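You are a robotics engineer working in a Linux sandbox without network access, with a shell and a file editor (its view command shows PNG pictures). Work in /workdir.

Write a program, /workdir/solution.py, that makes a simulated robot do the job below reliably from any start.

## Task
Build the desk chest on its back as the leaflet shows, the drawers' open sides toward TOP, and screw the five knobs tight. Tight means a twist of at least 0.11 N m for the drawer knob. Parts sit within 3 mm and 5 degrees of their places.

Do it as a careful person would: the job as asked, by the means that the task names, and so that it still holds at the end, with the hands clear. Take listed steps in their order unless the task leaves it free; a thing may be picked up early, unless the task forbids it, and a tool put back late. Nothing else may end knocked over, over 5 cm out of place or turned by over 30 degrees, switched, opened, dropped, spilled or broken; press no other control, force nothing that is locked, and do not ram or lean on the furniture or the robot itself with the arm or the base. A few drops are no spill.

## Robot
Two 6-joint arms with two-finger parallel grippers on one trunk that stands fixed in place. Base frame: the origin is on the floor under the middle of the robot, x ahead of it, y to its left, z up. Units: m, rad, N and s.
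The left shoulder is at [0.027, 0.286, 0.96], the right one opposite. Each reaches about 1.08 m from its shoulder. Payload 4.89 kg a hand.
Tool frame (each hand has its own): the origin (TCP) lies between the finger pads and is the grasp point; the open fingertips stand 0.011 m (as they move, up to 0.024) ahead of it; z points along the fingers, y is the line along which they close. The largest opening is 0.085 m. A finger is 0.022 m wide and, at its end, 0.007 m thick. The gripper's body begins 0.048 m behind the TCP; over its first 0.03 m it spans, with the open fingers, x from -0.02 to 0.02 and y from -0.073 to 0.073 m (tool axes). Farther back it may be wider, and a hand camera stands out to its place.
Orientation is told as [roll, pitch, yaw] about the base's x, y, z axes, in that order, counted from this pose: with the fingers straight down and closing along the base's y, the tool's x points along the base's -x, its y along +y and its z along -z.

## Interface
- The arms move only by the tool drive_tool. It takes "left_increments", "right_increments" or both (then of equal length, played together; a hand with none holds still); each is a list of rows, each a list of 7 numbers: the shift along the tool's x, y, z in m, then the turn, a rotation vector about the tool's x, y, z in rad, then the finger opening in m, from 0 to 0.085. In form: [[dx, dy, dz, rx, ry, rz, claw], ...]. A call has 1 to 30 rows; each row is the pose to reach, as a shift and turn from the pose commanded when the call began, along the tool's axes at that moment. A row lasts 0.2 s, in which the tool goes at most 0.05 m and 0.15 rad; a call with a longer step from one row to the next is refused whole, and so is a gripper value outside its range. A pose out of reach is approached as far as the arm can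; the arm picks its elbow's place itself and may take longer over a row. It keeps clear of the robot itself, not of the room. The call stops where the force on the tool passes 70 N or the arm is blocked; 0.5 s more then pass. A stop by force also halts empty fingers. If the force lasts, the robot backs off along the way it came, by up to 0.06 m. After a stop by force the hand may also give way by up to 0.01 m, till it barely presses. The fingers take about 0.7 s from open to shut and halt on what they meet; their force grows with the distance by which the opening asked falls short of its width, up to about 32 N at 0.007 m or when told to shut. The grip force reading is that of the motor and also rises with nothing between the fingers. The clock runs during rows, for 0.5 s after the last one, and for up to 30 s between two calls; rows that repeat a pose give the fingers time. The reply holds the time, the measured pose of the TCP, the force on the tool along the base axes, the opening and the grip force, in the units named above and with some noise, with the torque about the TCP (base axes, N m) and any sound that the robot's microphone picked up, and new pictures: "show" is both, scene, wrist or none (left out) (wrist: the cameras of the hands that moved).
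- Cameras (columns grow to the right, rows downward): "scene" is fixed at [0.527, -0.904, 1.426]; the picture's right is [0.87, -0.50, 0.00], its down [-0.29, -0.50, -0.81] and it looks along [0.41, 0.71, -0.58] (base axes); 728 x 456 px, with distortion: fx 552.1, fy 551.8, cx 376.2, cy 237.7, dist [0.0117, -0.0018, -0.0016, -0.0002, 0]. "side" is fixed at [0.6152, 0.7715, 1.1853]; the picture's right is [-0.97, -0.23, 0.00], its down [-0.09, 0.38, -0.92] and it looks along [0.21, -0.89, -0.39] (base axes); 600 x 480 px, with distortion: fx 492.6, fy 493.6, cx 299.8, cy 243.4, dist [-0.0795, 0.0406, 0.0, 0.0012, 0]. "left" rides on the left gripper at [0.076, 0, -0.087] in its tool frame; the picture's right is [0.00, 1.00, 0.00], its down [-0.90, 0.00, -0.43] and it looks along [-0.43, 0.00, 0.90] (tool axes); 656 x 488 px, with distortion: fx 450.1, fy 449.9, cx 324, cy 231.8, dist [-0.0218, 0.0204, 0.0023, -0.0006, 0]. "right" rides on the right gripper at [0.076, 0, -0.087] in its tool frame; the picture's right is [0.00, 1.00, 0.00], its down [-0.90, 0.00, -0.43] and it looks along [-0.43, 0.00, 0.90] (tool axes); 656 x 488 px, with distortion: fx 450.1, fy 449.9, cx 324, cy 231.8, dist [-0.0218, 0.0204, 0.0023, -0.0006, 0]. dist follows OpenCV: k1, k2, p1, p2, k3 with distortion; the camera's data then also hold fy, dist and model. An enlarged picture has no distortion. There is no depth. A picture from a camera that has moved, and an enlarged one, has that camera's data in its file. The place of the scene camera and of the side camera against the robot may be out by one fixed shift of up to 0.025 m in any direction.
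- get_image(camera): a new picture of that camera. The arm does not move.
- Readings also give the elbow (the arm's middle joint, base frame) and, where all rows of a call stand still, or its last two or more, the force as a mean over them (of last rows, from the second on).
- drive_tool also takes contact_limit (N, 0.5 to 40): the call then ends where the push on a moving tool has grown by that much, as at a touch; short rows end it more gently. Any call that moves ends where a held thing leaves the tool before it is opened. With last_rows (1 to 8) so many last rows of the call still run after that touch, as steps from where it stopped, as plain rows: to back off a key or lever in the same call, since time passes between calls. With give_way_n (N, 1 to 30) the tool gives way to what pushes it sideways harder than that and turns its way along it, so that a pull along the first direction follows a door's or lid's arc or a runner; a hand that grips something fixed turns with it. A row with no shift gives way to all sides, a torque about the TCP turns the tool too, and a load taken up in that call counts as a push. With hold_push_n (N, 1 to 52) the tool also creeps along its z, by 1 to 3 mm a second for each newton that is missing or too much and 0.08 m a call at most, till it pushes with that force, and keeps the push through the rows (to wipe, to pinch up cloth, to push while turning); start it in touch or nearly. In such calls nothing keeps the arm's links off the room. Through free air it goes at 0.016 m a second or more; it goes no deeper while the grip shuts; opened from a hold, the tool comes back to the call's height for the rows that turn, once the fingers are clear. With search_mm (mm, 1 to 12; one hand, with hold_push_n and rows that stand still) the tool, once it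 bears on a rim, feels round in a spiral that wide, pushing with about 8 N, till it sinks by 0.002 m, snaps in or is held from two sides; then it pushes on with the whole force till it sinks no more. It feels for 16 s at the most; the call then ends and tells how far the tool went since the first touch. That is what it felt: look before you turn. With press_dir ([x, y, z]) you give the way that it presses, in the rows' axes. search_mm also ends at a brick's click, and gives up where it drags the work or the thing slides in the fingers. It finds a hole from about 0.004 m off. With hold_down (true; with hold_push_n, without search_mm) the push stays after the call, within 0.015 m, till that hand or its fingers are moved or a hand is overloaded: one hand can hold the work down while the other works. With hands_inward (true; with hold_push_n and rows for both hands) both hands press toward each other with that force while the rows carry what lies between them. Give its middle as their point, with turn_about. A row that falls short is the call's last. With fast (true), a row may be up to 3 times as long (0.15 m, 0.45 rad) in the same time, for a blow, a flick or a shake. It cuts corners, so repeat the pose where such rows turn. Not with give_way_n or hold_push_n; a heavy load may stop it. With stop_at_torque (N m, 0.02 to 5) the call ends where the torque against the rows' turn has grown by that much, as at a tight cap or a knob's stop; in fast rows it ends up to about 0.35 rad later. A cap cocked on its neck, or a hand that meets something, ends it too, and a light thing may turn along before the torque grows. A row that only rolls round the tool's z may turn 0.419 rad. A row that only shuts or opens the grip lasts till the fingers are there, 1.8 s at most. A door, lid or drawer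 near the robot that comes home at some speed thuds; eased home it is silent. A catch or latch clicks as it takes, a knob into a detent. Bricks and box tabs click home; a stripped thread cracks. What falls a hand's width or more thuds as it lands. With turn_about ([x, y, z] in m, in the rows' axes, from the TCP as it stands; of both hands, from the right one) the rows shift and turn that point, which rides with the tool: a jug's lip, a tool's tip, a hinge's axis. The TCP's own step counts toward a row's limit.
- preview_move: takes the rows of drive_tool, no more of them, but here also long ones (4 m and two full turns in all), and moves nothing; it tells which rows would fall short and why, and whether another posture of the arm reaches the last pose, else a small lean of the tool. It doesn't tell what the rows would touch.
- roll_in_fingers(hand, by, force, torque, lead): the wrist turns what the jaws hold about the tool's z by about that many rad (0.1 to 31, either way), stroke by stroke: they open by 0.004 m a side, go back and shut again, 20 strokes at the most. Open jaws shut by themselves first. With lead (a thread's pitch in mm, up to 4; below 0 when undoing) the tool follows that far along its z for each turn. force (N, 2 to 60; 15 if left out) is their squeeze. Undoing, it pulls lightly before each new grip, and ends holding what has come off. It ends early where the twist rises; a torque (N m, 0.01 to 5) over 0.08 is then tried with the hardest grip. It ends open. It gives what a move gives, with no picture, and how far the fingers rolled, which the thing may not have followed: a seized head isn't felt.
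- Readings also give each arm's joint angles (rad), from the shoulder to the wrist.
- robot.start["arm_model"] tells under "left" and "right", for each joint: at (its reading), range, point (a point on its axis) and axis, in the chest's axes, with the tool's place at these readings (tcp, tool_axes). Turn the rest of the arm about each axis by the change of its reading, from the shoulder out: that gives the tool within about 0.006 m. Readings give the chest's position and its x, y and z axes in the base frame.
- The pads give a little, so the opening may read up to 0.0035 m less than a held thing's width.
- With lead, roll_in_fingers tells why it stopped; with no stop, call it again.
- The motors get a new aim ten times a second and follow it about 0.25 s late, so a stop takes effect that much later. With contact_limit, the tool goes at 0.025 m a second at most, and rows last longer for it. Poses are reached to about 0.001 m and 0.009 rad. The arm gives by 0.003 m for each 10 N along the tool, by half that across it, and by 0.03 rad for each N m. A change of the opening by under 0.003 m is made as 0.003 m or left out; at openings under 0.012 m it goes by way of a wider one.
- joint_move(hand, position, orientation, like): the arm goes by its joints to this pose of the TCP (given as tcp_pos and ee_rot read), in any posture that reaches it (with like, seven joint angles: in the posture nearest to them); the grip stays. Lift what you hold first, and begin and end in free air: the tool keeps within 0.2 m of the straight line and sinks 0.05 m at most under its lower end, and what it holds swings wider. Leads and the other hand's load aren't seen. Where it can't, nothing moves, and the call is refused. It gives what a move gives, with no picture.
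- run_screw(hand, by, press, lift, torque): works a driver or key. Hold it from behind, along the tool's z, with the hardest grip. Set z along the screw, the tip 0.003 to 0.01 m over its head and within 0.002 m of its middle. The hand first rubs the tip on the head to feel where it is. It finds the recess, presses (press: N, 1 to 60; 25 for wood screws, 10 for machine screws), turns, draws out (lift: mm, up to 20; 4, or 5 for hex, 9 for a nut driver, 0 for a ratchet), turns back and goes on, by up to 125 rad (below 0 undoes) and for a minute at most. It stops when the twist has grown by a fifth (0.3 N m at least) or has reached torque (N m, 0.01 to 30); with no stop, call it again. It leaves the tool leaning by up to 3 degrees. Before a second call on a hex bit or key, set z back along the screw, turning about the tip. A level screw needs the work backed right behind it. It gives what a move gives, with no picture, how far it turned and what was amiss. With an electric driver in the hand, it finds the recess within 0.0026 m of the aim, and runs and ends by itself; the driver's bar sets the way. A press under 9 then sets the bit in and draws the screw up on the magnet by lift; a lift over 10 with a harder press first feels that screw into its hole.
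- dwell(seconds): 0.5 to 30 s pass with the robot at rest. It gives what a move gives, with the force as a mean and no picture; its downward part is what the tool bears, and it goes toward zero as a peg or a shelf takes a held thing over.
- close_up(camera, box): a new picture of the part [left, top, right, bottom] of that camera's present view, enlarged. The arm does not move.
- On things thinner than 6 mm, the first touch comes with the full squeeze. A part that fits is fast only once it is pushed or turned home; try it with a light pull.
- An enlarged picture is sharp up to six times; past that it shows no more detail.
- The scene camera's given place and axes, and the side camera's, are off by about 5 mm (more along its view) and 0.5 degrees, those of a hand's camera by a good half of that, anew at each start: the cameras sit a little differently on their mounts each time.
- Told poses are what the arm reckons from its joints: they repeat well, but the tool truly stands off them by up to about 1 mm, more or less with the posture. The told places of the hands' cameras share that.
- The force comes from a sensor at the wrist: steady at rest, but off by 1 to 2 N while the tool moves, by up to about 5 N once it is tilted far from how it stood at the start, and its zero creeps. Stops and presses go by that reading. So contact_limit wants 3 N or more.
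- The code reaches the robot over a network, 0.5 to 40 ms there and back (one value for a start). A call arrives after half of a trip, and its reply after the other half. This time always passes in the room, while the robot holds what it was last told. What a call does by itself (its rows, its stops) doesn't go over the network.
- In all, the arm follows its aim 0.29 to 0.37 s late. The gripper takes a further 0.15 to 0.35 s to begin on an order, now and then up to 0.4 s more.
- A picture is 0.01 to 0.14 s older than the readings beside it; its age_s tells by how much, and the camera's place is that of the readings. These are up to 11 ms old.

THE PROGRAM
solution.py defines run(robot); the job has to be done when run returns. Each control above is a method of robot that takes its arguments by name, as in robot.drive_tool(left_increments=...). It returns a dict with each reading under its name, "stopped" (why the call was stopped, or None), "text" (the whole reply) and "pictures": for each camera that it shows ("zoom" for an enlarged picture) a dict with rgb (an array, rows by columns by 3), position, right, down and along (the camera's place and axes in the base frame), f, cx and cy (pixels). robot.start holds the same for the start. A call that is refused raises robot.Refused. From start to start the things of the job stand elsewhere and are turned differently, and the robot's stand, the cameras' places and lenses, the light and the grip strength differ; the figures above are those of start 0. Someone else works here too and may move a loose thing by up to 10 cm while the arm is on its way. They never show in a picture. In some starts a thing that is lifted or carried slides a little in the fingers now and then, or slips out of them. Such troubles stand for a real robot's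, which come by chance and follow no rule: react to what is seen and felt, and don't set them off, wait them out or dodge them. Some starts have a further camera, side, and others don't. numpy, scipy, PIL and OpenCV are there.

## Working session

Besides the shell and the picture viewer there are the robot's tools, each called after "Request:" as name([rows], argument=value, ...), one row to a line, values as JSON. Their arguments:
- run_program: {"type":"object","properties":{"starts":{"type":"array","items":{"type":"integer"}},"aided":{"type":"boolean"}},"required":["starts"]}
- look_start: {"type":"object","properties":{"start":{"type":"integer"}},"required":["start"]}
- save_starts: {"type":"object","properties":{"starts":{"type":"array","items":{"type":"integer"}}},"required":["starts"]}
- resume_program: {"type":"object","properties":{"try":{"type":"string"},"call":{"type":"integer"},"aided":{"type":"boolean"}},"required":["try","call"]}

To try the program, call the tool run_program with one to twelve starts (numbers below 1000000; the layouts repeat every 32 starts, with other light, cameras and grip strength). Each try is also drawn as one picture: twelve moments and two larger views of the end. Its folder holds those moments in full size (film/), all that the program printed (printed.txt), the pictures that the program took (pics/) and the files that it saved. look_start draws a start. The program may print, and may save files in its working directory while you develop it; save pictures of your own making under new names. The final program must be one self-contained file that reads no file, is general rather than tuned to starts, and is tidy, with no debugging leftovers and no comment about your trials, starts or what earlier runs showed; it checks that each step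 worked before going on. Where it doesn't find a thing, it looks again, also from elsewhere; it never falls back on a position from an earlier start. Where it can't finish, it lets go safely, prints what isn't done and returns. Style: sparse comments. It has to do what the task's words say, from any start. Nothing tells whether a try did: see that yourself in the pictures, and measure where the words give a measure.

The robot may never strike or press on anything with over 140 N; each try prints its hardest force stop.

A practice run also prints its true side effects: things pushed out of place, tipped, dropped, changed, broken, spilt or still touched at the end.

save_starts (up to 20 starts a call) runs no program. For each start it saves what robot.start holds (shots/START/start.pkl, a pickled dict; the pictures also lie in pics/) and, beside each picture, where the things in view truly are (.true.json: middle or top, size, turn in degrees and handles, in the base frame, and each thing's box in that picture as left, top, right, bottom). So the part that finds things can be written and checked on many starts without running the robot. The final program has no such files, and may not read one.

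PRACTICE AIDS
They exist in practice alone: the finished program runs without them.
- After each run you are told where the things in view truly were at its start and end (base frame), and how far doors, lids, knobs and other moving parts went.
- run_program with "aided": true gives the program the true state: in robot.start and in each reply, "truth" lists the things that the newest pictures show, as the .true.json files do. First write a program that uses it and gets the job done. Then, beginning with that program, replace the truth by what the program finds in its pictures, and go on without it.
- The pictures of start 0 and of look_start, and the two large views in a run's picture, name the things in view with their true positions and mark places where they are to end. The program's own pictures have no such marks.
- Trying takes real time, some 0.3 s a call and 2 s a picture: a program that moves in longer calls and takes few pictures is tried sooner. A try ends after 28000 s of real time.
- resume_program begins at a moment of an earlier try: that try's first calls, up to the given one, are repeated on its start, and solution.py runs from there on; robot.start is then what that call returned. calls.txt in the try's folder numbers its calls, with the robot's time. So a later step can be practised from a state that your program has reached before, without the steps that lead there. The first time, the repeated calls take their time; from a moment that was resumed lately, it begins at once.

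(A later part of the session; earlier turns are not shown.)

```bash
cd /workdir && cat src/c_vision.py
```

```text
# ---------------------------------------------------------------- pictures

BINS = 8


def redness(rgb):
    return (rgb[..., 0] - rgb[..., 1]) / (rgb[..., 0] + rgb[..., 1] + 10)


def yellowness(rgb):
    return (rgb[..., 1] - rgb[..., 2]) / (rgb[..., 1] + rgb[..., 2] + 10)


def sample(image, pixels):
    flat = pixels.reshape(-1, 2).astype(np.float32)
    rows = np.resize(flat, (len(flat) // 512 + 1, 512, 2))
    values = cv2.remap(image, rows[..., 0], rows[..., 1], cv2.INTER_LINEAR, borderMode=cv2.BORDER_REPLICATE)
    return values.reshape(-1, *image.shape[2:])[:len(flat)].reshape(pixels.shape[:-1] + image.shape[2:])


def told_pose(picture):
    axes = np.stack([picture["right"], picture["down"], picture["along"]], 1)
    return frame(picture["position"], Rotation.from_matrix(axes).as_rotvec())


class View:
    """A hand camera's picture, without distortion, and the poses of camera and tool in the station frame."""

    def __init__(self, picture, arm):
        self.focal = np.array([picture["f"], picture.get("fy", picture["f"])])
        self.middle = np.array([picture["cx"], picture["cy"]])
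        self.size = np.array(picture["rgb"].shape[1::-1])
        lens = np.c_[np.r_[np.diag(self.focal), [[0, 0]]], [*self.middle, 1]]
        maps = cv2.initUndistortRectifyMap(lens, np.array(picture.get("dist", [0.0] * 5)), None, lens, self.size, cv2.CV_32F)
        self.rgb = cv2.remap(picture["rgb"].astype(np.float32), *maps, cv2.INTER_CUBIC, borderMode=cv2.BORDER_REPLICATE).clip(0)
        self.told, self.cast = arm.told, arm.cast
        self.locate(arm)
        self.fingers = np.zeros(self.size[::-1], np.uint8)
        self.hide(self.tool, arm.gap)

    def hide(self, hand, gap):
        """Marks what a hand at that pose covers."""
        centres, radii = hand_balls(gap)
        for centre, radius in zip(carry(hand, centres[:-4]), radii):
            depth = (centre - self.eye) @ self.pose[:3, 2]
            if depth > 0.02:
                size = int((radius + 0.003) / depth * self.focal[0])
                cv2.circle(self.fingers, self.project(centre).astype(int).tolist(), size, 1, -1)

    def locate(self, arm):
        self.tool = inv(arm.station) @ self.told
        self.pose = self.tool @ arm.camera @ arm.mount

    @property
    def eye(self):
        return place(self.pose)

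    def project(self, points, pose=None):
        pose = self.pose if pose is None else pose
        local = (np.asarray(points, float) - place(pose)) @ pose[:3, :3]
        return local[..., :2] / np.maximum(local[..., 2:], 1e-3) * self.focal + self.middle

    def rays(self, pixels):
        return vectors(*np.moveaxis((pixels - self.middle) / self.focal, -1, 0), 1) @ self.pose[:3, :3].T

    def shows(self, points, border=3):
        pixels = self.project(points)
        return np.all((pixels >= border) & (pixels < self.size - border), -1) & (sample(self.fingers, pixels) == 0)

    def colours(self, points):
        return sample(self.rgb, self.project(points))

    def hues(self, rgb):
        """How much redder and how much yellower than the back panel the colours are."""
        return np.moveaxis(-np.diff(np.log(rgb + 5)) - self.cast, -1, 0)

    def tones(self):
        """Brightness and two colour differences, on a logarithmic scale."""
        return np.log(self.rgb + 20) @ np.float32([[1 / 3, 1, 0.5], [1 / 3, -1, 0.5], [1 / 3, 0, -1]])

    @cached_property
    def contrast(self):
        """The strength of an edge at each pixel, from 0 to 255, for each direction that it may run in."""
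        x, y = np.meshgrid(*[np.arange(-5, 6)] * 2)
        tones, layers = self.tones(), []
        for angle in np.arange(BINS) * PI / BINS:
            along, across = x * math.cos(angle) + y * math.sin(angle), y * math.cos(angle) - x * math.sin(angle)
            kernel = across * np.exp(-across ** 2 / 1.8 - along ** 2 / 10)
            layers.append(norm(cv2.filter2D(tones, -1, kernel * 2 / abs(kernel).sum()), axis=-1))
        layers = np.array(layers)
        layers *= np.clip(4 * layers / (layers.max(0) + 1e-6) - 2.4, 0, 1)
        return (255 * layers / (layers + 0.08)).astype(np.uint8)

    def ridges(self):
        """The same, on the middle lines of the edges alone."""
        layers = []
        for k, layer in enumerate(self.contrast):
            across = [(1, 0), (1, -1), (0, 1), (1, 1)][round(k * 4 / BINS) % 4]
            beside = [np.roll(layer, np.multiply(across, way), (0, 1)) for way in (-1, 1)]
            layers.append(layer * (layer >= np.maximum(*beside)))
        return np.array(layers)

    @cached_property
    def segments(self):
        """The ends of the straight edges in the picture."""
        layers = [np.clip(128 + 110 * (layer - np.median(layer)), 0, 255) for layer in np.moveaxis(self.tones(), -1, 0)[:2]]
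        found = [cv2.createLineSegmentDetector().detect(layer.astype(np.uint8))[0] for layer in layers]
        ends = np.concatenate([lines.reshape(-1, 2, 2) for lines in found if lines is not None] + [np.zeros((0, 2, 2))])
        return ends[norm(ends[:, 1] - ends[:, 0], axis=1) > 12]


def direction_bin(along):
    return np.rint(np.arctan2(along[..., 1], along[..., 0]) * (BINS / PI)).astype(int) % BINS


class Sight:
    """A view together with what is known to stand in it, which hides other things and accounts for edges."""

    def __init__(self, view, known):
        self.view = view
        self.depth = np.full(view.fingers[::2, ::2].shape, np.inf)
        rays = view.rays(vectors(*np.indices(self.depth.shape)[::-1]) * 2 + 0.5)
        for box in FIXTURES[1:] + [box for shape, T in known for box in shape.boxes(T)]:
            pixels = np.clip(view.project(corners(box)) / 2, 0, view.size // 2).astype(int)
            window = tuple(slice(low, high + 1) for low, high in zip(pixels.min(0)[::-1], pixels.max(0)[::-1]))
            self.depth[window] = np.minimum(self.depth[window], ray_hits(box, view.eye, rays[window]))
        self.depth[view.fingers[::2, ::2] > 0] = -1
        self.depth[:2], self.depth[-2:], self.depth[:, :2], self.depth[:, -2:] = -1, -1, -1, -1
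        self.taken = np.zeros(view.contrast.shape, np.uint8)
        for shape, T in known:
            pixels, along, seen = self.trace(shape.edges, T)
            for pixel, way in zip(pixels[seen], along[seen]):
                for k in direction_bin(way) + np.array([-1, 0, 1]):
                    cv2.line(self.taken[k % BINS], *np.rint([pixel - 2 * way, pixel + 2 * way]).astype(int).tolist(), 1, 3)

    def lookup(self, image, pixels, *layer):
        column, row = np.moveaxis(np.clip(np.rint(pixels), 0, np.array(image.shape[:-3:-1]) - 1).astype(int), -1, 0)
        return image[(*layer, row, column)]

    def in_front(self, pixels, depths):
        return (depths < self.lookup(self.depth, pixels / 2 - 0.25) + 0.004) & (depths > 0.02)

    def sees(self, points):
        return self.in_front(self.view.project(points), (points - self.view.eye) @ self.view.pose[:3, 2])

    def trace(self, edges, T):
        """Pixels of the edges' points, the way that a millimetre of edge runs there, and which points show."""
        view = self.view
        relative = inv(view.pose) @ T
        local, ways = carry(relative, edges[:, 0]), edges[:, 1] @ np.swapaxes(relative[..., :3, :3], -1, -2)
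        depths = np.maximum(local[..., 2:], 1e-3)
        flat = local[..., :2] / depths
        pixels = flat * view.focal + view.middle
        along = (ways[..., :2] - flat * ways[..., 2:]) / depths * (view.focal / 1000)
        eye = np.einsum("...j,...jk->...k", view.eye - place(T), T[..., :3, :3])
        facing = np.maximum(*(eye @ edges[:, k].T - np.sum(edges[:, 0] * edges[:, k], -1) for k in (2, 3)))
        return pixels, along, (facing > 0.04 * depths[..., 0]) & self.in_front(pixels, depths[..., 0])

    def spread(self, slack):
        """How well an edge that nothing known accounts for lies near each pixel, from 0 to 255."""
        fresh = (self.view.ridges() >> self.taken).reshape(-1, self.view.size[0])
        wide = [cv2.dilate(fresh, cv2.getStructuringElement(cv2.MORPH_ELLIPSE, (2 * r + 1,) * 2)) for r in (slack - 1, slack)]
        return (wide[0] // 2 + wide[1] // 2).reshape(self.taken.shape)

    @cached_property
    def loose(self):
        return self.spread(3)

    @cached_property
    def tight(self):
        return self.spread(2)


class Scene:
    """Finds shapes in several views."""

    def __init__(self, views, known):
        self.sights = [Sight(view, known) for view in views]
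        self.solids = [BENCH, PANEL, *STOPS] + [box for shape, T in known for box in shape.boxes(T)]
        self.flats = [RACK] + [Box(T @ frame(-0.1 * Y), shape.body.half + 0.106 * Y) for shape, T in known if shape is LEAFLET]

    def tally(self, edges, poses, maps="tight"):
        """For each pose, how much of the edges lies on edges in the pictures, and how much of them shows."""
        total, count = np.zeros((2,) + poses.shape[:-2])
        for sight in self.sights:
            pixels, along, seen = sight.trace(edges, poses)
            weights = seen * np.minimum(norm(along, axis=-1), 1) / len(edges) / len(self.sights)
            total += np.sum(sight.lookup(getattr(sight, maps), pixels, direction_bin(along)) * weights, -1) / 255
            count += weights.sum(-1)
        return total, count

    def match(self, edges, poses, maps="tight"):
        total, count = self.tally(edges, poses, maps)
        return total / (count + 0.04)

    def tinted(self, shape, T):
        """The share of the shape's surface that has the right colour, for the worst of its colours."""
        shares = []
        for tint, points in shape.skin.items():
            right = [True, True]
            for sight in self.sights:
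                pixels, _, seen = sight.trace(points, T)
                rgb = sample(sight.view.rgb, pixels[seen])
                right.extend(tint(*sight.view.hues(rgb[rgb[:, 0] < 245])))
            shares.append(np.mean(right))
        return min(shares)

    def score(self, shape, T):
        return self.match(shape.edges, T) * min(1, 0.4 + 0.75 * self.tinted(shape, T))

    def best(self, edges, poses, count, maps="loose"):
        scores = np.concatenate([self.match(edges, part, maps) for part in np.array_split(poses, len(poses) // 2000 + 1)])
        return poses[np.argsort(-scores)[:count]]

    def refine(self, shape, T, freedom=(0.004,) * 3 + (0.05,) * 3, axes=np.eye(4), slacks=(5, 4, 3, 2, 1.5, 1.5)):
        """Draws the pose onto the nearest edges. The freedom is that of shifts and turns in axes fixed to the shape."""
        moved = np.zeros(6)
        for slack in slacks:
            offsets, rows, pivot = np.arange(-slack - 1, slack + 1.1, 0.5), [], T @ axes
            for sight in self.sights:
                view = sight.view
                pixels, along, seen = sight.trace(shape.edges, T)
                if not seen.any():
                    continue
                points, pixels, along = carry(T, shape.edges[seen, 0]), pixels[seen], along[seen]
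                across = unit(along[:, ::-1] * (1, -1))
                spots = pixels[:, None] + offsets[:, None] * across[:, None]
                spots[..., 1] += direction_bin(along)[:, None] * view.size[1]
                profile = sample(view.contrast.reshape(-1, view.size[0]), spots) / 255
                left, here, right = profile[:, :-4], profile[:, 2:-2], profile[:, 4:]
                crest = (here >= profile[:, 1:-3]) & (here > profile[:, 3:-1])
                merit = here * crest * np.exp(-0.5 * (offsets[2:-2] / slack) ** 2)
                at = np.arange(len(points)), merit.argmax(1)
                fraction = (right - left)[at] / (4 * here - 2 * left - 2 * right + 1e-6)[at]
                miss = offsets[2:-2][at[1]] + np.clip(fraction, -0.5, 0.5)
                pull = vectors(*(across * view.focal).T, -np.sum(across * (pixels - view.middle), 1))
                pull = pull @ view.pose[:3, :3].T / ((points - view.eye) @ view.pose[:3, 2])[:, None] @ pivot[:3, :3]
                rows.append(np.c_[pull, np.cross(carry(inv(pivot), points), pull), miss, merit[at] ** 2])
            if not rows:
                break
            slopes, misses, merits = np.split(np.concatenate(rows), [6, 7], 1)
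            stiffness, step = 4 / np.square(np.maximum(freedom, 1e-6)), np.zeros((6, 1))
            for width in (2, 0.7, 0.4, 0.3):
                weighted = slopes * merits / (1 + ((misses - slopes @ step) / (width * slack)) ** 2) ** 2
                step = np.linalg.solve(weighted.T @ slopes + np.diag(stiffness),
                                       weighted.T @ misses - (stiffness * moved)[:, None])
            moved += step[:, 0]
            T = pivot @ frame(*step.reshape(2, 3)) @ inv(axes)
        return T

    def lines(self, centre, reach, count):
        """Straight edges in space, near the centre, on which the views agree."""
        sides = []
        for sight in self.sights:
            ends = sight.view.segments
            middles, bins = ends.mean(1), direction_bin(ends[:, 1] - ends[:, 0])
            rays = unit(sight.view.rays(ends))
            near = norm(np.cross(centre - sight.view.eye, unit(rays.sum(1))), axis=1) < reach + 0.05
            keep = near & (sight.lookup(sight.taken, middles, bins) == 0) & (sight.lookup(sight.depth, middles / 2) > 0)
            sides.append((sight.view.eye, rays[keep], unit(np.cross(rays[keep, 0], rays[keep, 1]))))
        found = [np.zeros((0, 2, 3))]
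        for (eye, rays, planes), (other_eye, other_rays, other_planes) in itertools.permutations(sides, 2):
            lengths = (other_planes @ (other_eye - eye)) / (rays @ other_planes.T + 1e-9)
            ends = np.swapaxes(eye + lengths[..., None] * rays[:, :, None], 1, 2)
            inside = (norm(ends.mean(2) - centre, axis=-1) < reach) & (ends[..., 2].min(-1) > -0.004)
            mine, theirs = np.nonzero(inside & (abs(planes @ other_planes.T) < 0.97) & (ends[..., 2].max(-1) < 0.22))
            ends = ends[mine, theirs]
            aim, span = unit(ends.mean(1) - other_eye), other_rays[theirs]
            found.append(ends[np.sum((aim - span[:, 0]) * (aim - span[:, 1]), 1) < 0])
        ends = np.concatenate(found)
        points = ends[:, :1] + np.linspace(0.1, 0.9, 6)[:, None] * (ends[:, 1:] - ends[:, :1])
        free = clearance(points[:, ::5, None], 0, self.solids + [RACK], 0.005).max(1) > 0.004
        ends, points, support = ends[free], points[free], np.zeros(free.sum())
        for sight in self.sights:
            pixels = sight.view.project(points)
            values = sight.lookup(sight.tight, pixels, direction_bin(pixels[:, -1] - pixels[:, 0])[:, None]) / 255
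            support += np.mean((np.minimum(values, 0.6) - 0.2) * sight.sees(points), 1)
        lengths = norm(ends[:, 1] - ends[:, 0], axis=1)
        worth, lines = (support - 0.7) * np.sqrt(lengths) * (lengths < 0.26), []
        while len(lines) < count and len(worth) and worth.max() > 0:
            lines.append(ends[worth.argmax()])
            worth[np.minimum(*(norm(ends - line, axis=-1).max(1) for line in (lines[-1], lines[-1][::-1]))) < 0.008] = 0
        return lines

    def fits(self, shape, poses):
        """Whether the shape would be clear of what is known, and be neither a slot of the rack nor a drawing."""
        proud = clearance(place(poses)[..., None, :], shape.body.half.min(), self.flats, 0.001) > -0.004
        return proud & (clearance(carry(poses, shape.core), 0, self.solids, 0.001) > -0.002)

    def box_poses(self, shape, lines):
        """Poses of the shape's body with a corner at the end of a line and an edge along it."""
        poses, spin = [np.zeros((0, 4, 4))], frame(turn=np.arange(0, 2 * PI, 0.06)[:, None] * X)
        for a, b in lines + [line[::-1] for line in lines]:
            along = unit(b - a)
            side = unit(np.cross(along, Z if abs(along[2]) < 0.9 else X))
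            corner = np.r_[np.c_[along, side, np.cross(along, side), a], [[0, 0, 0, 1]]]
            for order in itertools.permutations(range(3)):
                half = shape.body.half[list(order)]
                if 0.5 * half[0] < norm(b - a) < 2 * half[0] + 0.008:
                    inner = frame(half)
                    inner[:3, :3] = np.eye(3)[list(order)] * np.linalg.det(np.eye(3)[list(order)])
                    poses.append(corner @ spin @ inner)
        return np.concatenate(poses)

    def box_candidates(self, shape, lines):
        half = shape.body.half
        outline = np.array(prism_edges(rectangle(*2 * half[:2]), -half[2], half[2], half.max() / 3))
        poses = self.box_poses(shape, lines)
        poses = self.best(outline, poses[place(poses)[:, 2] - abs(poses[:, 2, :3]) @ half > -0.005], 1500)
        poses = poses[self.fits(shape, poses @ inv(shape.body.pose))][:500]
        return (poses[:, None] @ shape.variants @ inv(shape.body.pose)).reshape(-1, 4, 4)

    def standing_drawers(self, shape, centre, reach):
        """Places where a brown front of that size lies at the height of a standing drawer."""
        step, (length, width, height) = 0.002, shape.body.half
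        grid = level_grid((*centre[:2], DRAWER_HEIGHT - 0.002), reach, step)
        total, seen = np.zeros((2,) + grid.shape[:2], np.float32)
        for sight in self.sights:
            rgb, shown = sight.view.colours(grid), sight.view.shows(grid)
            total += np.clip((redness(rgb) - 0.6 * yellowness(rgb)) / 0.08, -0.2, 1) * shown
            seen += shown
        yaws, scores = np.arange(0, PI, PI / 36), []
        for yaw in yaws:
            x, y, _ = abs(np.moveaxis(carry(upright(0 * Z, -yaw), level_grid(0 * Z, 0.075, step)), -1, 0))
            beyond = np.maximum(x - length, y - width)
            rim, ring = (beyond > -0.010) & (beyond < -0.001), (beyond > 0.003) & (beyond < 0.011)
            parts = [(0.5, beyond < 0), (0.5, rim), (-0.5, ring & (x > length)), (-0.5, ring & (y > width))]
            kernel = sum(weight * mask / mask.sum() for weight, mask in parts)
            scores.append(cv2.filter2D(total / np.maximum(seen, 1), -1, kernel))
        spots, yaws = grid.reshape(-1, 3) * (1, 1, 0) + height * Z, yaws[np.argmax(scores, 0)].ravel()
        return [upright(spots[k], yaws[k]) for k in peaks((np.max(scores, 0) * (seen > 0)).ravel(), spots, 0.3, 0.05)]

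    def brass_spots(self, centre, reach, top=0.125):
        """Places that look like brass in all views."""
        x, y = (np.arange(-r, r + 0.001, 0.005) for r in np.broadcast_to(reach, 2))
        spots = table(centre[0] + x, centre[1] + y, np.arange(0.0115, top, 0.005))
        votes, seen = np.zeros((2, len(spots)))
        for sight in self.sights:
            view = sight.view
            shiny = np.float32(brass(*view.hues(view.rgb)) | (view.rgb[..., 1] > 250))
            pixels, shown = view.project(spots), sight.sees(spots)
            blob = cv2.GaussianBlur(shiny, (0, 0), 5) - 0.7 * cv2.blur(shiny, (70, 70))
            votes, seen = votes + sight.lookup(blob, pixels) * shown, seen + shown
        votes = votes / (seen + 0.7) * (clearance(spots[:, None], 0.007, self.solids, 0.001) > 0)
        return spots[list(itertools.islice(peaks(votes, spots, 0.2, 0.018), 10))]

    def knob_at(self, spot):
        """The pose of a knob near the spot: standing, on its head or lying, unless it is clearly none of these."""
        fits, shifts = [], frame(spot + table(*[(-0.003, 0, 0.003)] * 3))[:, None]
        for tilts, give in ((0,), 0), ((PI,), 0), ((1.33,), 0), (np.arange(1, 12) * PI / 12, 0.2):
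            attitudes = [upright(0 * Z, yaw) @ frame(turn=tilt * Y) for tilt in tilts
                         for yaw in np.linspace(0, 2 * PI, 1 + round(24 * math.sin(tilt)), False)]
            for T in distinct(KNOB, self.best(KNOB.edges[::2], (shifts @ attitudes).reshape(-1, 4, 4), 100), 3):
                freedom = (0.004,) * 3 + (give, give, 0.2 * (len(attitudes) > 1))
                T = self.refine(KNOB, T, freedom, level_axes(T), (4, 3, 2, 1.5))
                fits.append((self.score(KNOB, T) - 0.3 * give, T))
        T = max(fits, key=lambda fit: fit[0])[1]
        return T @ upright(0 * Z, math.atan2(T[2, 1], T[2, 0]))

    def variant(self, shape, T):
        """The best fit among the ways that the shape can lie in the box that it fills at T."""
        poses = [self.refine(shape, T @ shape.body.pose @ turn @ inv(shape.body.pose), slacks=(3, 2, 1.5, 1.5))
                 for turn in shape.variants]
        total, count = self.tally(shape.edges, np.array(poses))
        return poses[np.argmax(total * [min(1, 0.4 + 0.75 * self.tinted(shape, T)) for T in poses] - 0.35 * count)]

    def open_side(self, shape, T):
        """Counts the views that show a standing drawer open toward its -y, less those that show it open toward its +y."""
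        votes, (length, width, top) = 0, shape.body.half
        middle, under = np.linspace(-1, 1, 15) * (length - 0.012), top - np.linspace(0.014, 0.022, 5)
        for sight in self.sights:
            eye = carry(inv(T), sight.view.eye)
            side, rim = np.sign(eye[1]), length - np.array([0.002, 0.003])
            patches = [carry(T, table(x, side * width, z)) for x, z in
                       ((middle, under), (middle, top - np.array([0.004, 0.005, 0.006])), (rim, under), (-rim, under))]
            points = np.concatenate(patches)
            if abs(eye[1]) > 0.3 * norm(eye) and sight.sees(points).all():
                inside, front, *rims = (math.log(np.median(sight.view.colours(patch)[:, 1]) + 5) for patch in patches)
                votes -= side * (inside - min(rims) < -0.3 and inside - front < 0.75)
                votes += side * (inside - min(rims) > -0.12 and inside - front > 0.8)
        return votes

    def ranked(self, shape, poses):
        return sorted([(self.score(shape, T), T) for T in poses if self.fits(shape, T)], key=lambda pair: -pair[0])

    def search(self, shape, centre, reach, count=10):
        """Likely poses of the shape near the centre, each with its score, the best first."""
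        if shape is KNOB:
            return self.ranked(KNOB, map(self.knob_at, self.brass_spots(centre, reach)))
        poses = self.box_candidates(shape, self.lines(centre, reach, 5 * count))
        poses = distinct(shape, self.best(shape.edges[::3], poses, len(poses)), count)
        return self.ranked(shape, [self.variant(shape, self.refine(shape, T)) for T in poses])


def level_axes(T):
    """Axes in the frame of T that are those of the station."""
    return inv(T) @ frame(place(T))


def peaks(scores, places, least, apart):
    scores = scores.copy()
    while scores.max() > least:
        best = scores.argmax()
        yield best
        scores[norm(places - places[best], axis=-1) < apart] = least


def distinct(shape, poses, count):
    """The first few of the poses that are not nearly the same as one before them."""
    chosen = []
    while len(poses) and len(chosen) < count:
        chosen.append(poses[0])
        relative, half = inv(poses[0]) @ poses, shape.body.half
        if shape is KNOB:
            swing = 0.012 * norm(relative[:, :3, 2] - Z, axis=1)
        else:
            swing = abs(abs(relative[:, :3, :3]) @ half - half).max(1)
        poses = poses[norm(place(relative), axis=1) + swing > 0.008]
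    return chosen


def find_stud(view, front, within=0.004):
    """The foot of a grey stud near that point of a drawer's front, if one shows."""
    step = 0.00025
    grid = level_grid(front + STUD / 2 * Z, within + 0.009, step)
    if not view.shows(grid[::8, ::8]).all():
        return None
    rgb = view.colours(grid)
    warmth = (rgb[..., 0] - rgb[..., 2]) / (rgb[..., 0] + rgb[..., 2] + 10)
    sight = front - view.eye
    lean, at = sight[:2] / sight[2] * STUD / 2, level_grid(0 * Z, 0.009, step)[..., :2]
    radius = norm(at - np.clip(at @ lean / (lean @ lean + 1e-12), -1, 1)[..., None] * lean, axis=-1)
    stud, ring = radius < 0.0029, (radius > 0.0031) & (radius < 0.005)
    scores = cv2.filter2D(warmth, -1, (ring / ring.sum() - stud / stud.sum()).astype(np.float32))
    scores[norm((grid - front)[..., :2], axis=-1) > within] = 0
    return grid[np.unravel_index(scores.argmax(), scores.shape)] - STUD / 2 * Z if scores.max() > 0.1 else None


def find_leaflet(views):
    """Finds the foot of the leaflet, then where along it the outline fits and the paper ends."""
    scene, edges = Scene(views, []), LEAFLET.edges
    stance = frame(turn=0.52 * Y) @ upright(LEAFLET.body.half * Z, PI / 2)
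    foot = edges[(edges[:, 0, 2] < -0.148) & (abs(edges[:, 0, 0]) < 0.12) & (edges[:, 0, 1] > 0)][::3]
    x, yaw = table(np.arange(0.11, 0.27, 0.0015), np.arange(-0.3, 0.3, 0.01)).T
    T, = scene.best(foot, upright(vectors(x, 0.08, 0), yaw) @ stance, 1)
    poses = T @ frame(np.arange(-0.2, 0.2, 0.001)[:, None] * X)
    total, count = scene.tally(edges[::3], poses, "loose")
    inner, outer = (carry(poses, table((-half, half), 0, np.arange(-0.145, 0, 0.005))) for half in (0.205, 0.218))
    paper = np.sum([np.clip(np.log((view.colours(inner)[..., 2] + 20) / (view.colours(outer)[..., 2] + 20)), -0.25, 0.25)
                    * view.shows(inner) * view.shows(outer) for view in views], (0, 2))
    return scene.refine(LEAFLET, poses[np.argmax(sum(merit / abs(merit).max() for merit in (total - 0.3 * count, paper)))])
```

```bash
cd /workdir && cat src/j_job.py src/d_arm.py
```

```text
# ---------------------------------------------------------------- the job

PATIENCE, DEAR = 20, 11


class Job:
    def __init__(self, robot):
        self.bench, self.focus = Bench(robot), None

    def open_seats(self):
        return [seat for step in STEPS for seat in step if not any(thing.seat is seat for thing in self.bench.things)]

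    def get_bearings(self):
        self.bench.leaflet = find_leaflet([view for arm in self.bench.arms for view in self.bench.locate_station(arm)])
        self.bench.find_lost()

    def in_the_way(self, thing, poses, margin=0.0):
        """The highest stray thing that this one would meet at the poses."""
        points = carry(poses, thing.shape.core)
        strays = [other for other in self.bench.things if not (other is thing or other.seat or other.lost)]
        return next((other for other in sorted(strays, key=lambda other: -other.pose[2, 3])
                     if clearance(points, 0, other.shape.boxes(other.pose)).min() < margin), None)

    def finish(self, thing, seat):
        """Makes sure that a thing in its guides is home."""
        for _ in range(3):
            if self.bench.confirm(thing, seat):
                return
            if thing.shape in (SIDE, KNOB):
                break
            press_home(self.bench, thing)
        thing.lost = True
        raise Trouble(f"the {seat.name} is not home")

    def carry_out(self, thing, plan):
        bench = self.bench
        try:
            if plan.seat and thing.shape is KNOB:
                screw_on(bench, thing, plan)
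            else:
                take(bench, thing, plan.take)
                if plan.seat:
                    put_in(bench, plan.put.arm, plan.seat)
                else:
                    set_down(bench, plan.put.arm, plan.put.pose)
        except Dropped:
            if thing.shape is not KNOB and plan.seat and norm(place(thing.pose - plan.seat.pose)[:2]) < 0.02:
                thing.lost = False
                thing.lost = not bench.confirm(thing, plan.seat)
            raise
        except Trouble:
            plan.take.arm.failed.append(plan.take.tool)
            thing.misses += 1
            raise
        if plan.seat:
            self.finish(thing, plan.seat)

    def drag_clear(self, thing, aside):
        """Drags a lying thing toward where it can be gripped, or takes something out of its lane. Tells whether it could."""
        open_on_top = thing.shape in DRAWERS and thing.pose[2, 1] < -0.7
        lane = None if open_on_top or lie_of(thing)[1][2] > 0.03 else find_lane(self.bench, thing)
        if lane is None:
            return False
        ahead = lane[min(3, len(lane) - 1):]
        stray = self.in_the_way(thing, np.concatenate([ahead, shifted(ahead, z=-RACK_TOP)]), 0.007)
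        if not stray:
            thing.misses = 0
            return drag(self.bench, thing, lane)
        self.bench.reserved = [Box(T @ thing.shape.body.pose, thing.shape.body.half + 0.012) for T in lane[::-3]]
        return not aside and self.shift(stray, stray.seats, True)

    def shift(self, thing, seats, aside=False):
        """Makes one move with the thing, toward one of the seats or just aside. Tells whether there was one."""
        self.focus = thing
        self.bench.study(thing)
        plan = plan_move(self.bench, thing, seats, aside)
        if (not plan or plan.cost + 3 * thing.misses > DEAR + 4 * (thing.shape is KNOB)) and self.drag_clear(thing, aside):
            return True
        if plan:
            self.carry_out(thing, plan)
        return bool(plan)

    def fetch_out(self):
        """Moves a thing aside that the chest would hem in. Tells whether there was one."""
        self.bench.reserved = [Box(CHEST.pose, CHEST.half + 0.03)]
        return any(self.shift(thing, thing.seats, True) for thing in self.bench.things[len(RACK_SLOTS):]
                   if not thing.lost and thing.misses < 3 and hemmed_in(self.bench, thing))

    def advance(self):
        """Makes one move toward filling a seat of the first step that is not finished."""
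        if not any(thing.seat for thing in self.bench.things) and self.fetch_out():
            return
        self.bench.reserved, waiting = [], self.open_seats()
        seats = next(seats for step in STEPS if (seats := [seat for seat in step if seat in waiting]))
        things = [thing for thing in self.bench.things if not thing.seat and not thing.lost and set(thing.seats) & set(seats)]
        if seats[0].shape is KNOB or seats[0].shape in DRAWERS:
            things.sort(key=lambda thing: norm(place(thing.pose)[:2]))
        for thing in things:
            self.focus = thing
            own = [seat for seat in thing.seats if seat in seats]
            begun = [seat for seat in own if guided(thing, seat)]
            if begun and thing.shape is not KNOB:
                return self.finish(thing, begun[0])
            own = begun or own[:1 if thing.shape is KNOB else 5]
            over_seats = [shifted(seat.pose, z=np.arange(0, 0.1, 0.01)) for seat in own]
            stray = self.in_the_way(thing, np.concatenate(over_seats + [shifted(thing.pose, z=np.array([0.006, 0.015]))]))
            if self.shift(stray, stray.seats, True) if stray else self.shift(thing, own):
                return
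        raise Trouble(f"there is no way to get at the {seats[0].name}")

    def free_hands(self):
        """Sets down what the hands still hold."""
        for arm in self.bench.arms:
            try:
                if arm.load:
                    unload(self.bench, arm)
            except Trouble:
                if arm.load:
                    height = carry(arm.pose @ inv(arm.hold), arm.load.shape.core)[:, 2].min()
                    arm.move(shifted(arm.goal, z=-height), contact_limit=4)
                    let_go(self.bench, arm)

    def take_stock(self):
        self.free_hands()
        if self.focus and not self.focus.seat:
            self.bench.review(place(self.focus.pose))
        self.bench.find_lost()

    def work(self):
        """Goes on until the chest is built, or many moves in a row have filled no seat."""
        fewest, moves, unsure = math.inf, 0, False
        while self.open_seats() and moves < PATIENCE:
            try:
                if self.bench.leaflet is None:
                    self.get_bearings()
                elif unsure:
                    self.take_stock()
                else:
                    self.advance()
                unsure = False
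            except (Trouble, ValueError) as trouble:
                print("Trouble:", trouble)
                unsure = True
            moves = moves + 1 + 2 * bool(self.bench.lost()) if len(self.open_seats()) >= fewest else 0
            fewest = min(fewest, len(self.open_seats()))


def run(robot):
    job = Job(robot)
    for step in [job.work, job.free_hands] + [partial(job.bench.park, arm) for arm in job.bench.arms]:
        try:
            step()
        except Exception as error:
            print("Stopped:", error)
    missing = [seat.name for seat in job.open_seats()]
    print("Not done: " + ", ".join(missing) if missing else "The chest is built and its knobs are tight.")


# ---------------------------------------------------------------- the arms

UPPER_ARM, FOREARM = 0.425, 0.392
SLACK = 0.010  # the least by which the fingers open wider than what they take
GIVE = 0.00045  # of the arm, for each newton
SENSOR = 0.145  # behind the TCP; the moment about it is free of the force's noise
BLANKET = block((-0.6, 0.6), (-0.9, 0.9), (-0.1, 0.1))  # an empty hand travels over all that may stand on the bench
DETOURS = [(0, 0), (-0.04, 0), (-0.1, 0), (-0.2, 0), (-0.3, 0), (-0.1, 0.1), (-0.1, -0.1), (0, 0.1), (0, -0.1), (0.06, 0)]


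def camera_pose(target, distance, heading, dip):
    """The pose of the tool from which its camera looks at the target."""
    along = np.array([math.cos(heading) * math.cos(dip), math.sin(heading) * math.cos(dip), -math.sin(dip)])
    return tool(target - along * distance, heading, dip + 0.444 - PI / 2) @ frame((-0.076, 0, 0.087))


def backed(T, by=0.05):
    return T @ frame(-by * Z)


class Arm:
    """Hold is the pose of the tool in the frame of its load; failed lists poses at which a step did not work."""

    def __init__(self, robot, name):
        self.robot, self.name = robot, name
        self.side = 1 if name == "left" else -1
        self.shoulder = np.array([0.06, 0.42 * self.side, 0.96])
        self.station, self.mount, self.cast = frame((0.85, 0, 0.74)), np.eye(4), np.zeros(2)
        self.claw, self.failed, self.squints, self.balks = OPEN, [], [], 0
        self.load = self.hold = self.width = None
        self.read(robot.start)
        self.aim, self.camera = self.told, inv(self.told) @ told_pose(robot.start["pictures"][name])

    def read(self, reply):
        self.reply = reply
        self.told = tool(reply[self.name + "_tcp_pos"], *reply[self.name + "_ee_rot"][::-1])
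        self.force = self.station[:3, :3].T @ reply[self.name + "_force"]
        self.moment = self.station[:3, :3].T @ reply[self.name + "_moment"]
        self.wrist_moment = self.moment + np.cross(SENSOR * self.pose[:3, 2], self.force)
        self.gap = reply[self.name + "_opening"]

    @property
    def pose(self):
        return inv(self.station) @ self.told

    @property
    def goal(self):
        return inv(self.station) @ self.aim

    @property
    def base(self):
        return carry(inv(self.station), self.shoulder)

    def heading(self, point):
        return math.atan2(point[1] - self.base[1], point[0] - self.base[0])

    def posture(self, T):
        """The reach to spare (-1 where a joint is out of its range), the last joint's angle, the wrist's three joints."""
        T = self.station @ T
        wrist = place(T) - 0.242 * T[..., :3, 2] - self.shoulder
        offset = self.side * np.arcsin(0.134 / np.maximum(norm(wrist[..., :2], axis=-1), 0.2))
        azimuth = np.arctan2(wrist[..., 1], wrist[..., 0]) + offset
        across = vectors(-np.sin(azimuth), np.cos(azimuth), 0)
        link = np.cross(T[..., :3, 2], across)
        spin = np.arctan2(*(-np.sum(T[..., :3, k] * link, -1) for k in (1, 0)))
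        knee = wrist - 0.1 * unit(link)
        joints = np.stack([wrist, knee, knee + self.side * 0.134 * across], -2)
        reach = norm(joints[..., 2, :], axis=-1)
        toward_forearm = self.side * np.sum(T[..., :3, 2] * across, -1)
        to_knee, to_wrist = (np.arctan2(np.cross(v, across)[..., 2], v[..., 2]) for v in (knee, link))
        forearm = to_knee + np.arccos(np.clip((reach ** 2 + FOREARM ** 2 - UPPER_ARM ** 2) / (2 * reach * FOREARM), -1, 1))
        in_range = (abs(toward_forearm + 0.1) < 0.8) & (abs(spin) < 2.9) & (forearm - to_wrist < 3.12)
        able = in_range & (reach > 0.297) & (self.side * wrist[..., 1] > -0.7)
        return np.where(able, UPPER_ARM + FOREARM - reach, -1), spin, carry(inv(self.station), joints + self.shoulder)

    def spare(self, T):
        return self.posture(T)[0]

    def balls(self, T, gap, slack=0.0):
        centres, radii = hand_balls(gap, slack)
        return np.concatenate([carry(T, centres), self.posture(T)[2]], -2), np.r_[radii, [0.062] * 3]

    def room(self, T, gap, boxes, slack=0.0, far=0.02):
        return clearance(*self.balls(T, gap, slack), boxes, far)

    def drive(self, poses, claw=None, **options):
        """Runs through the poses. Tells whether a touch ended the move."""
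        claws = np.broadcast_to(self.claw if claw is None else claw, len(poses))
        self.claw = claws[-1]
        for first in range(0, len(poses), 30):
            steps = inv(self.goal) @ np.array(poses[first:first + 30])
            rows = np.round(np.c_[place(steps), turn_of(steps), claws[first:first + 30]], 4)
            try:
                self.read(self.robot.drive_tool(**{self.name + "_increments": rows.tolist()}, **options))
            except self.robot.Refused as refusal:
                raise Trouble(f"a move of the {self.name} arm was refused: {refusal}") from refusal
            start, self.aim = self.aim, self.aim @ frame(rows[-1, :3], rows[-1, 3:6])
            why = self.reply["stopped"]
            if why and "as far along as the tool got" in why:
                way = unit(place(self.aim) - place(start))
                self.aim = frame(way * (way @ (place(self.told) - place(self.aim)))) @ self.aim
                return True
            if why:
                self.aim = self.told
                if self.load and ("left the tool" in why or self.gap < self.width - 0.004):
                    self.lose_load()
                if "torque grew" in why:
                    return True
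                raise Trouble(f"the {self.name} arm stopped: {why}")
        if "hold_push_n" in options:
            self.aim = shifted(self.aim, z=self.told[2, 3] - self.aim[2, 3] - GIVE * options["hold_push_n"])
        if norm(place(self.told) - place(self.aim)) > 0.02:
            self.aim, self.balks = self.told, self.balks + 1
            raise Trouble(f"the {self.name} arm fell short")
        return False

    def lose_load(self):
        thing, self.load = self.load, None
        thing.pose, thing.lost = self.pose @ inv(self.hold), True
        self.grip(self.width + SLACK)
        self.move(backed(self.goal), step=0.02)
        raise Dropped(f"a {thing.shape.name} slipped out of the fingers")

    def move(self, *poses, step=0.04, swing=0.13, stay=0, **options):
        path = [self.goal]
        for T in poses:
            path.extend(between(path[-1], T, step, swing))
        return self.drive(path[1:] + path[-1:] * stay, **options)

    def grip(self, claw):
        self.drive([self.goal], claw=min(claw, OPEN))

    def rest(self, rows=4):
        """Stands still, for steady readings."""
        self.drive([self.goal] * rows)

    def settle(self, T, lever=0.05):
        """Moves to T and takes out what the joints fall short of it."""
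        self.move(T)
        for attempt in range(5):
            miss = inv(T) @ self.pose
            if math.hypot(norm(place(miss)), lever * norm(turn_of(miss))) < 0.0008 + 0.0001 * attempt:
                break
            self.aim = self.told
            self.move(T)

    def route(self, start, end, boxes, load=None, width=OPEN):
        """A way over the boxes, or None. A load, given as points in the tool frame, is carried as low as may be.

        Tall boxes may be passed as closely as the ends of the way lie to them.
        """
        def balls(path):
            centres, radii = self.balls(path, width)
            if load is None:
                return centres, radii
            return np.concatenate([centres, carry(path, load)], 1), np.r_[radii, [0.004] * len(load)]

        step, margin = (0.04, 0.03) if load is None else (0.02, 0.025)
        routes, ends = [], balls(np.array([start, end]))
        berths = [([box for box in boxes if corners(box)[:, 2].max() <= 0.25] + [BLANKET] * (load is None), margin)]
        berths += [([box], clearance(*ends, [box], margin).min() - 0.002) for box in boxes if corners(box)[:, 2].max() > 0.25]
        for (x, y), turns in itertools.product(DETOURS, (0, 1, -1)):
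            stops = [start, shifted(start, x, y), shifted(end, x, y), end]
            legs = [between(a, b, step, 0.125, n) for a, b, n in zip(stops, stops[1:], (0, turns, 0))]
            path = np.concatenate([[start], *legs, [end]] if x or y else [[start], legs[1], [end]])
            if self.spare(path[1:]).min() < -0.1:
                continue
            if load is not None:
                path[:, 2, 3] = min(start[2, 3], end[2, 3])
            (centres, radii), rise = balls(path), np.zeros(len(path))
            for group, berth in berths:
                rise += headroom(centres + rise[:, None, None] * Z, radii, group, berth)
            needed = path[:, 2, 3] + rise
            needed[[0, -2]] = np.maximum(needed[[0, -2]], (start[2, 3], end[2, 3]))
            count = np.arange(len(path))
            path[:, 2, 3] = np.max(needed - 0.04 * np.maximum(abs(count[:, None] - count) - 0.5, 0), 1)
            path[-1] = end
            if self.spare(path[1:]).min() >= min(0.002, self.spare(start) - 0.003) and needed.max() < 0.75:
                if load is None:
                    return path
                middles = carry(path, load.mean(0))
                off_bench = clearance(middles[:, None] * (1, 1, 0), 0, [BENCH]) > 0
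                routes.append((np.sum(0.02 + carry(path, load)[..., 2].min(1) + off_bench), len(routes), path))
        return min(routes)[2] if routes else None

    def unwind(self):
        """Goes back by the joints to how the arm stood at the start."""
        position, turn, angles = (self.robot.start[f"{self.name}_{key}"] for key in ("tcp_pos", "ee_rot", "joint angles"))
        try:
            self.read(self.robot.joint_move(hand=self.name, position=position, orientation=turn, like=angles))
        except self.robot.Refused as refusal:
            raise Trouble(f"the {self.name} arm is stuck: {refusal}") from refusal
        finally:
            self.aim, self.balks = self.told, 0

    def travel(self, end, boxes, **options):
        if self.balks >= 3 and not self.load:
            self.unwind()
        load = (carry(inv(self.hold), self.load.shape.core), self.width) if self.load else ()
        path = self.route(self.goal, end, boxes, *load)
        if path is None:
            raise Trouble(f"the {self.name} arm has no way to {np.round(place(end), 3)}")
        self.move(*path[int(np.allclose(path[0], self.goal)):], step=0.048, swing=0.14, **options)
        lag = inv(self.aim) @ self.told
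        self.aim, self.balks = self.aim @ frame(0.3 * place(lag), 0.3 * turn_of(lag)), 0

    def look(self):
        return View(self.robot.get_image(camera=self.name)["pictures"][self.name], self)

    def watch(self, target):
        """A picture of the target from the parking place, enlarged twice and trued by the screws seen from there so far."""
        usual = self.robot.start["pictures"][self.name]
        x, y, z = carry(inv(self.pose @ self.camera), target)
        half = np.array(usual["rgb"].shape[1::-1]) // 2
        corner = np.clip(np.array([x, y]) / max(z, 0.01) * usual["f"] + half / 2, 0, half).astype(int)
        view = View(self.robot.close_up(camera=self.name, box=np.r_[corner, corner + half].tolist())["pictures"]["zoom"], self)
        self.squints += [pixel - view.project(screw) for screw in SCREWS if (pixel := find_screw(view, screw, 0.01)) is not None]
        view.middle += np.median(self.squints or [(0, 0)], 0)
        return view
```

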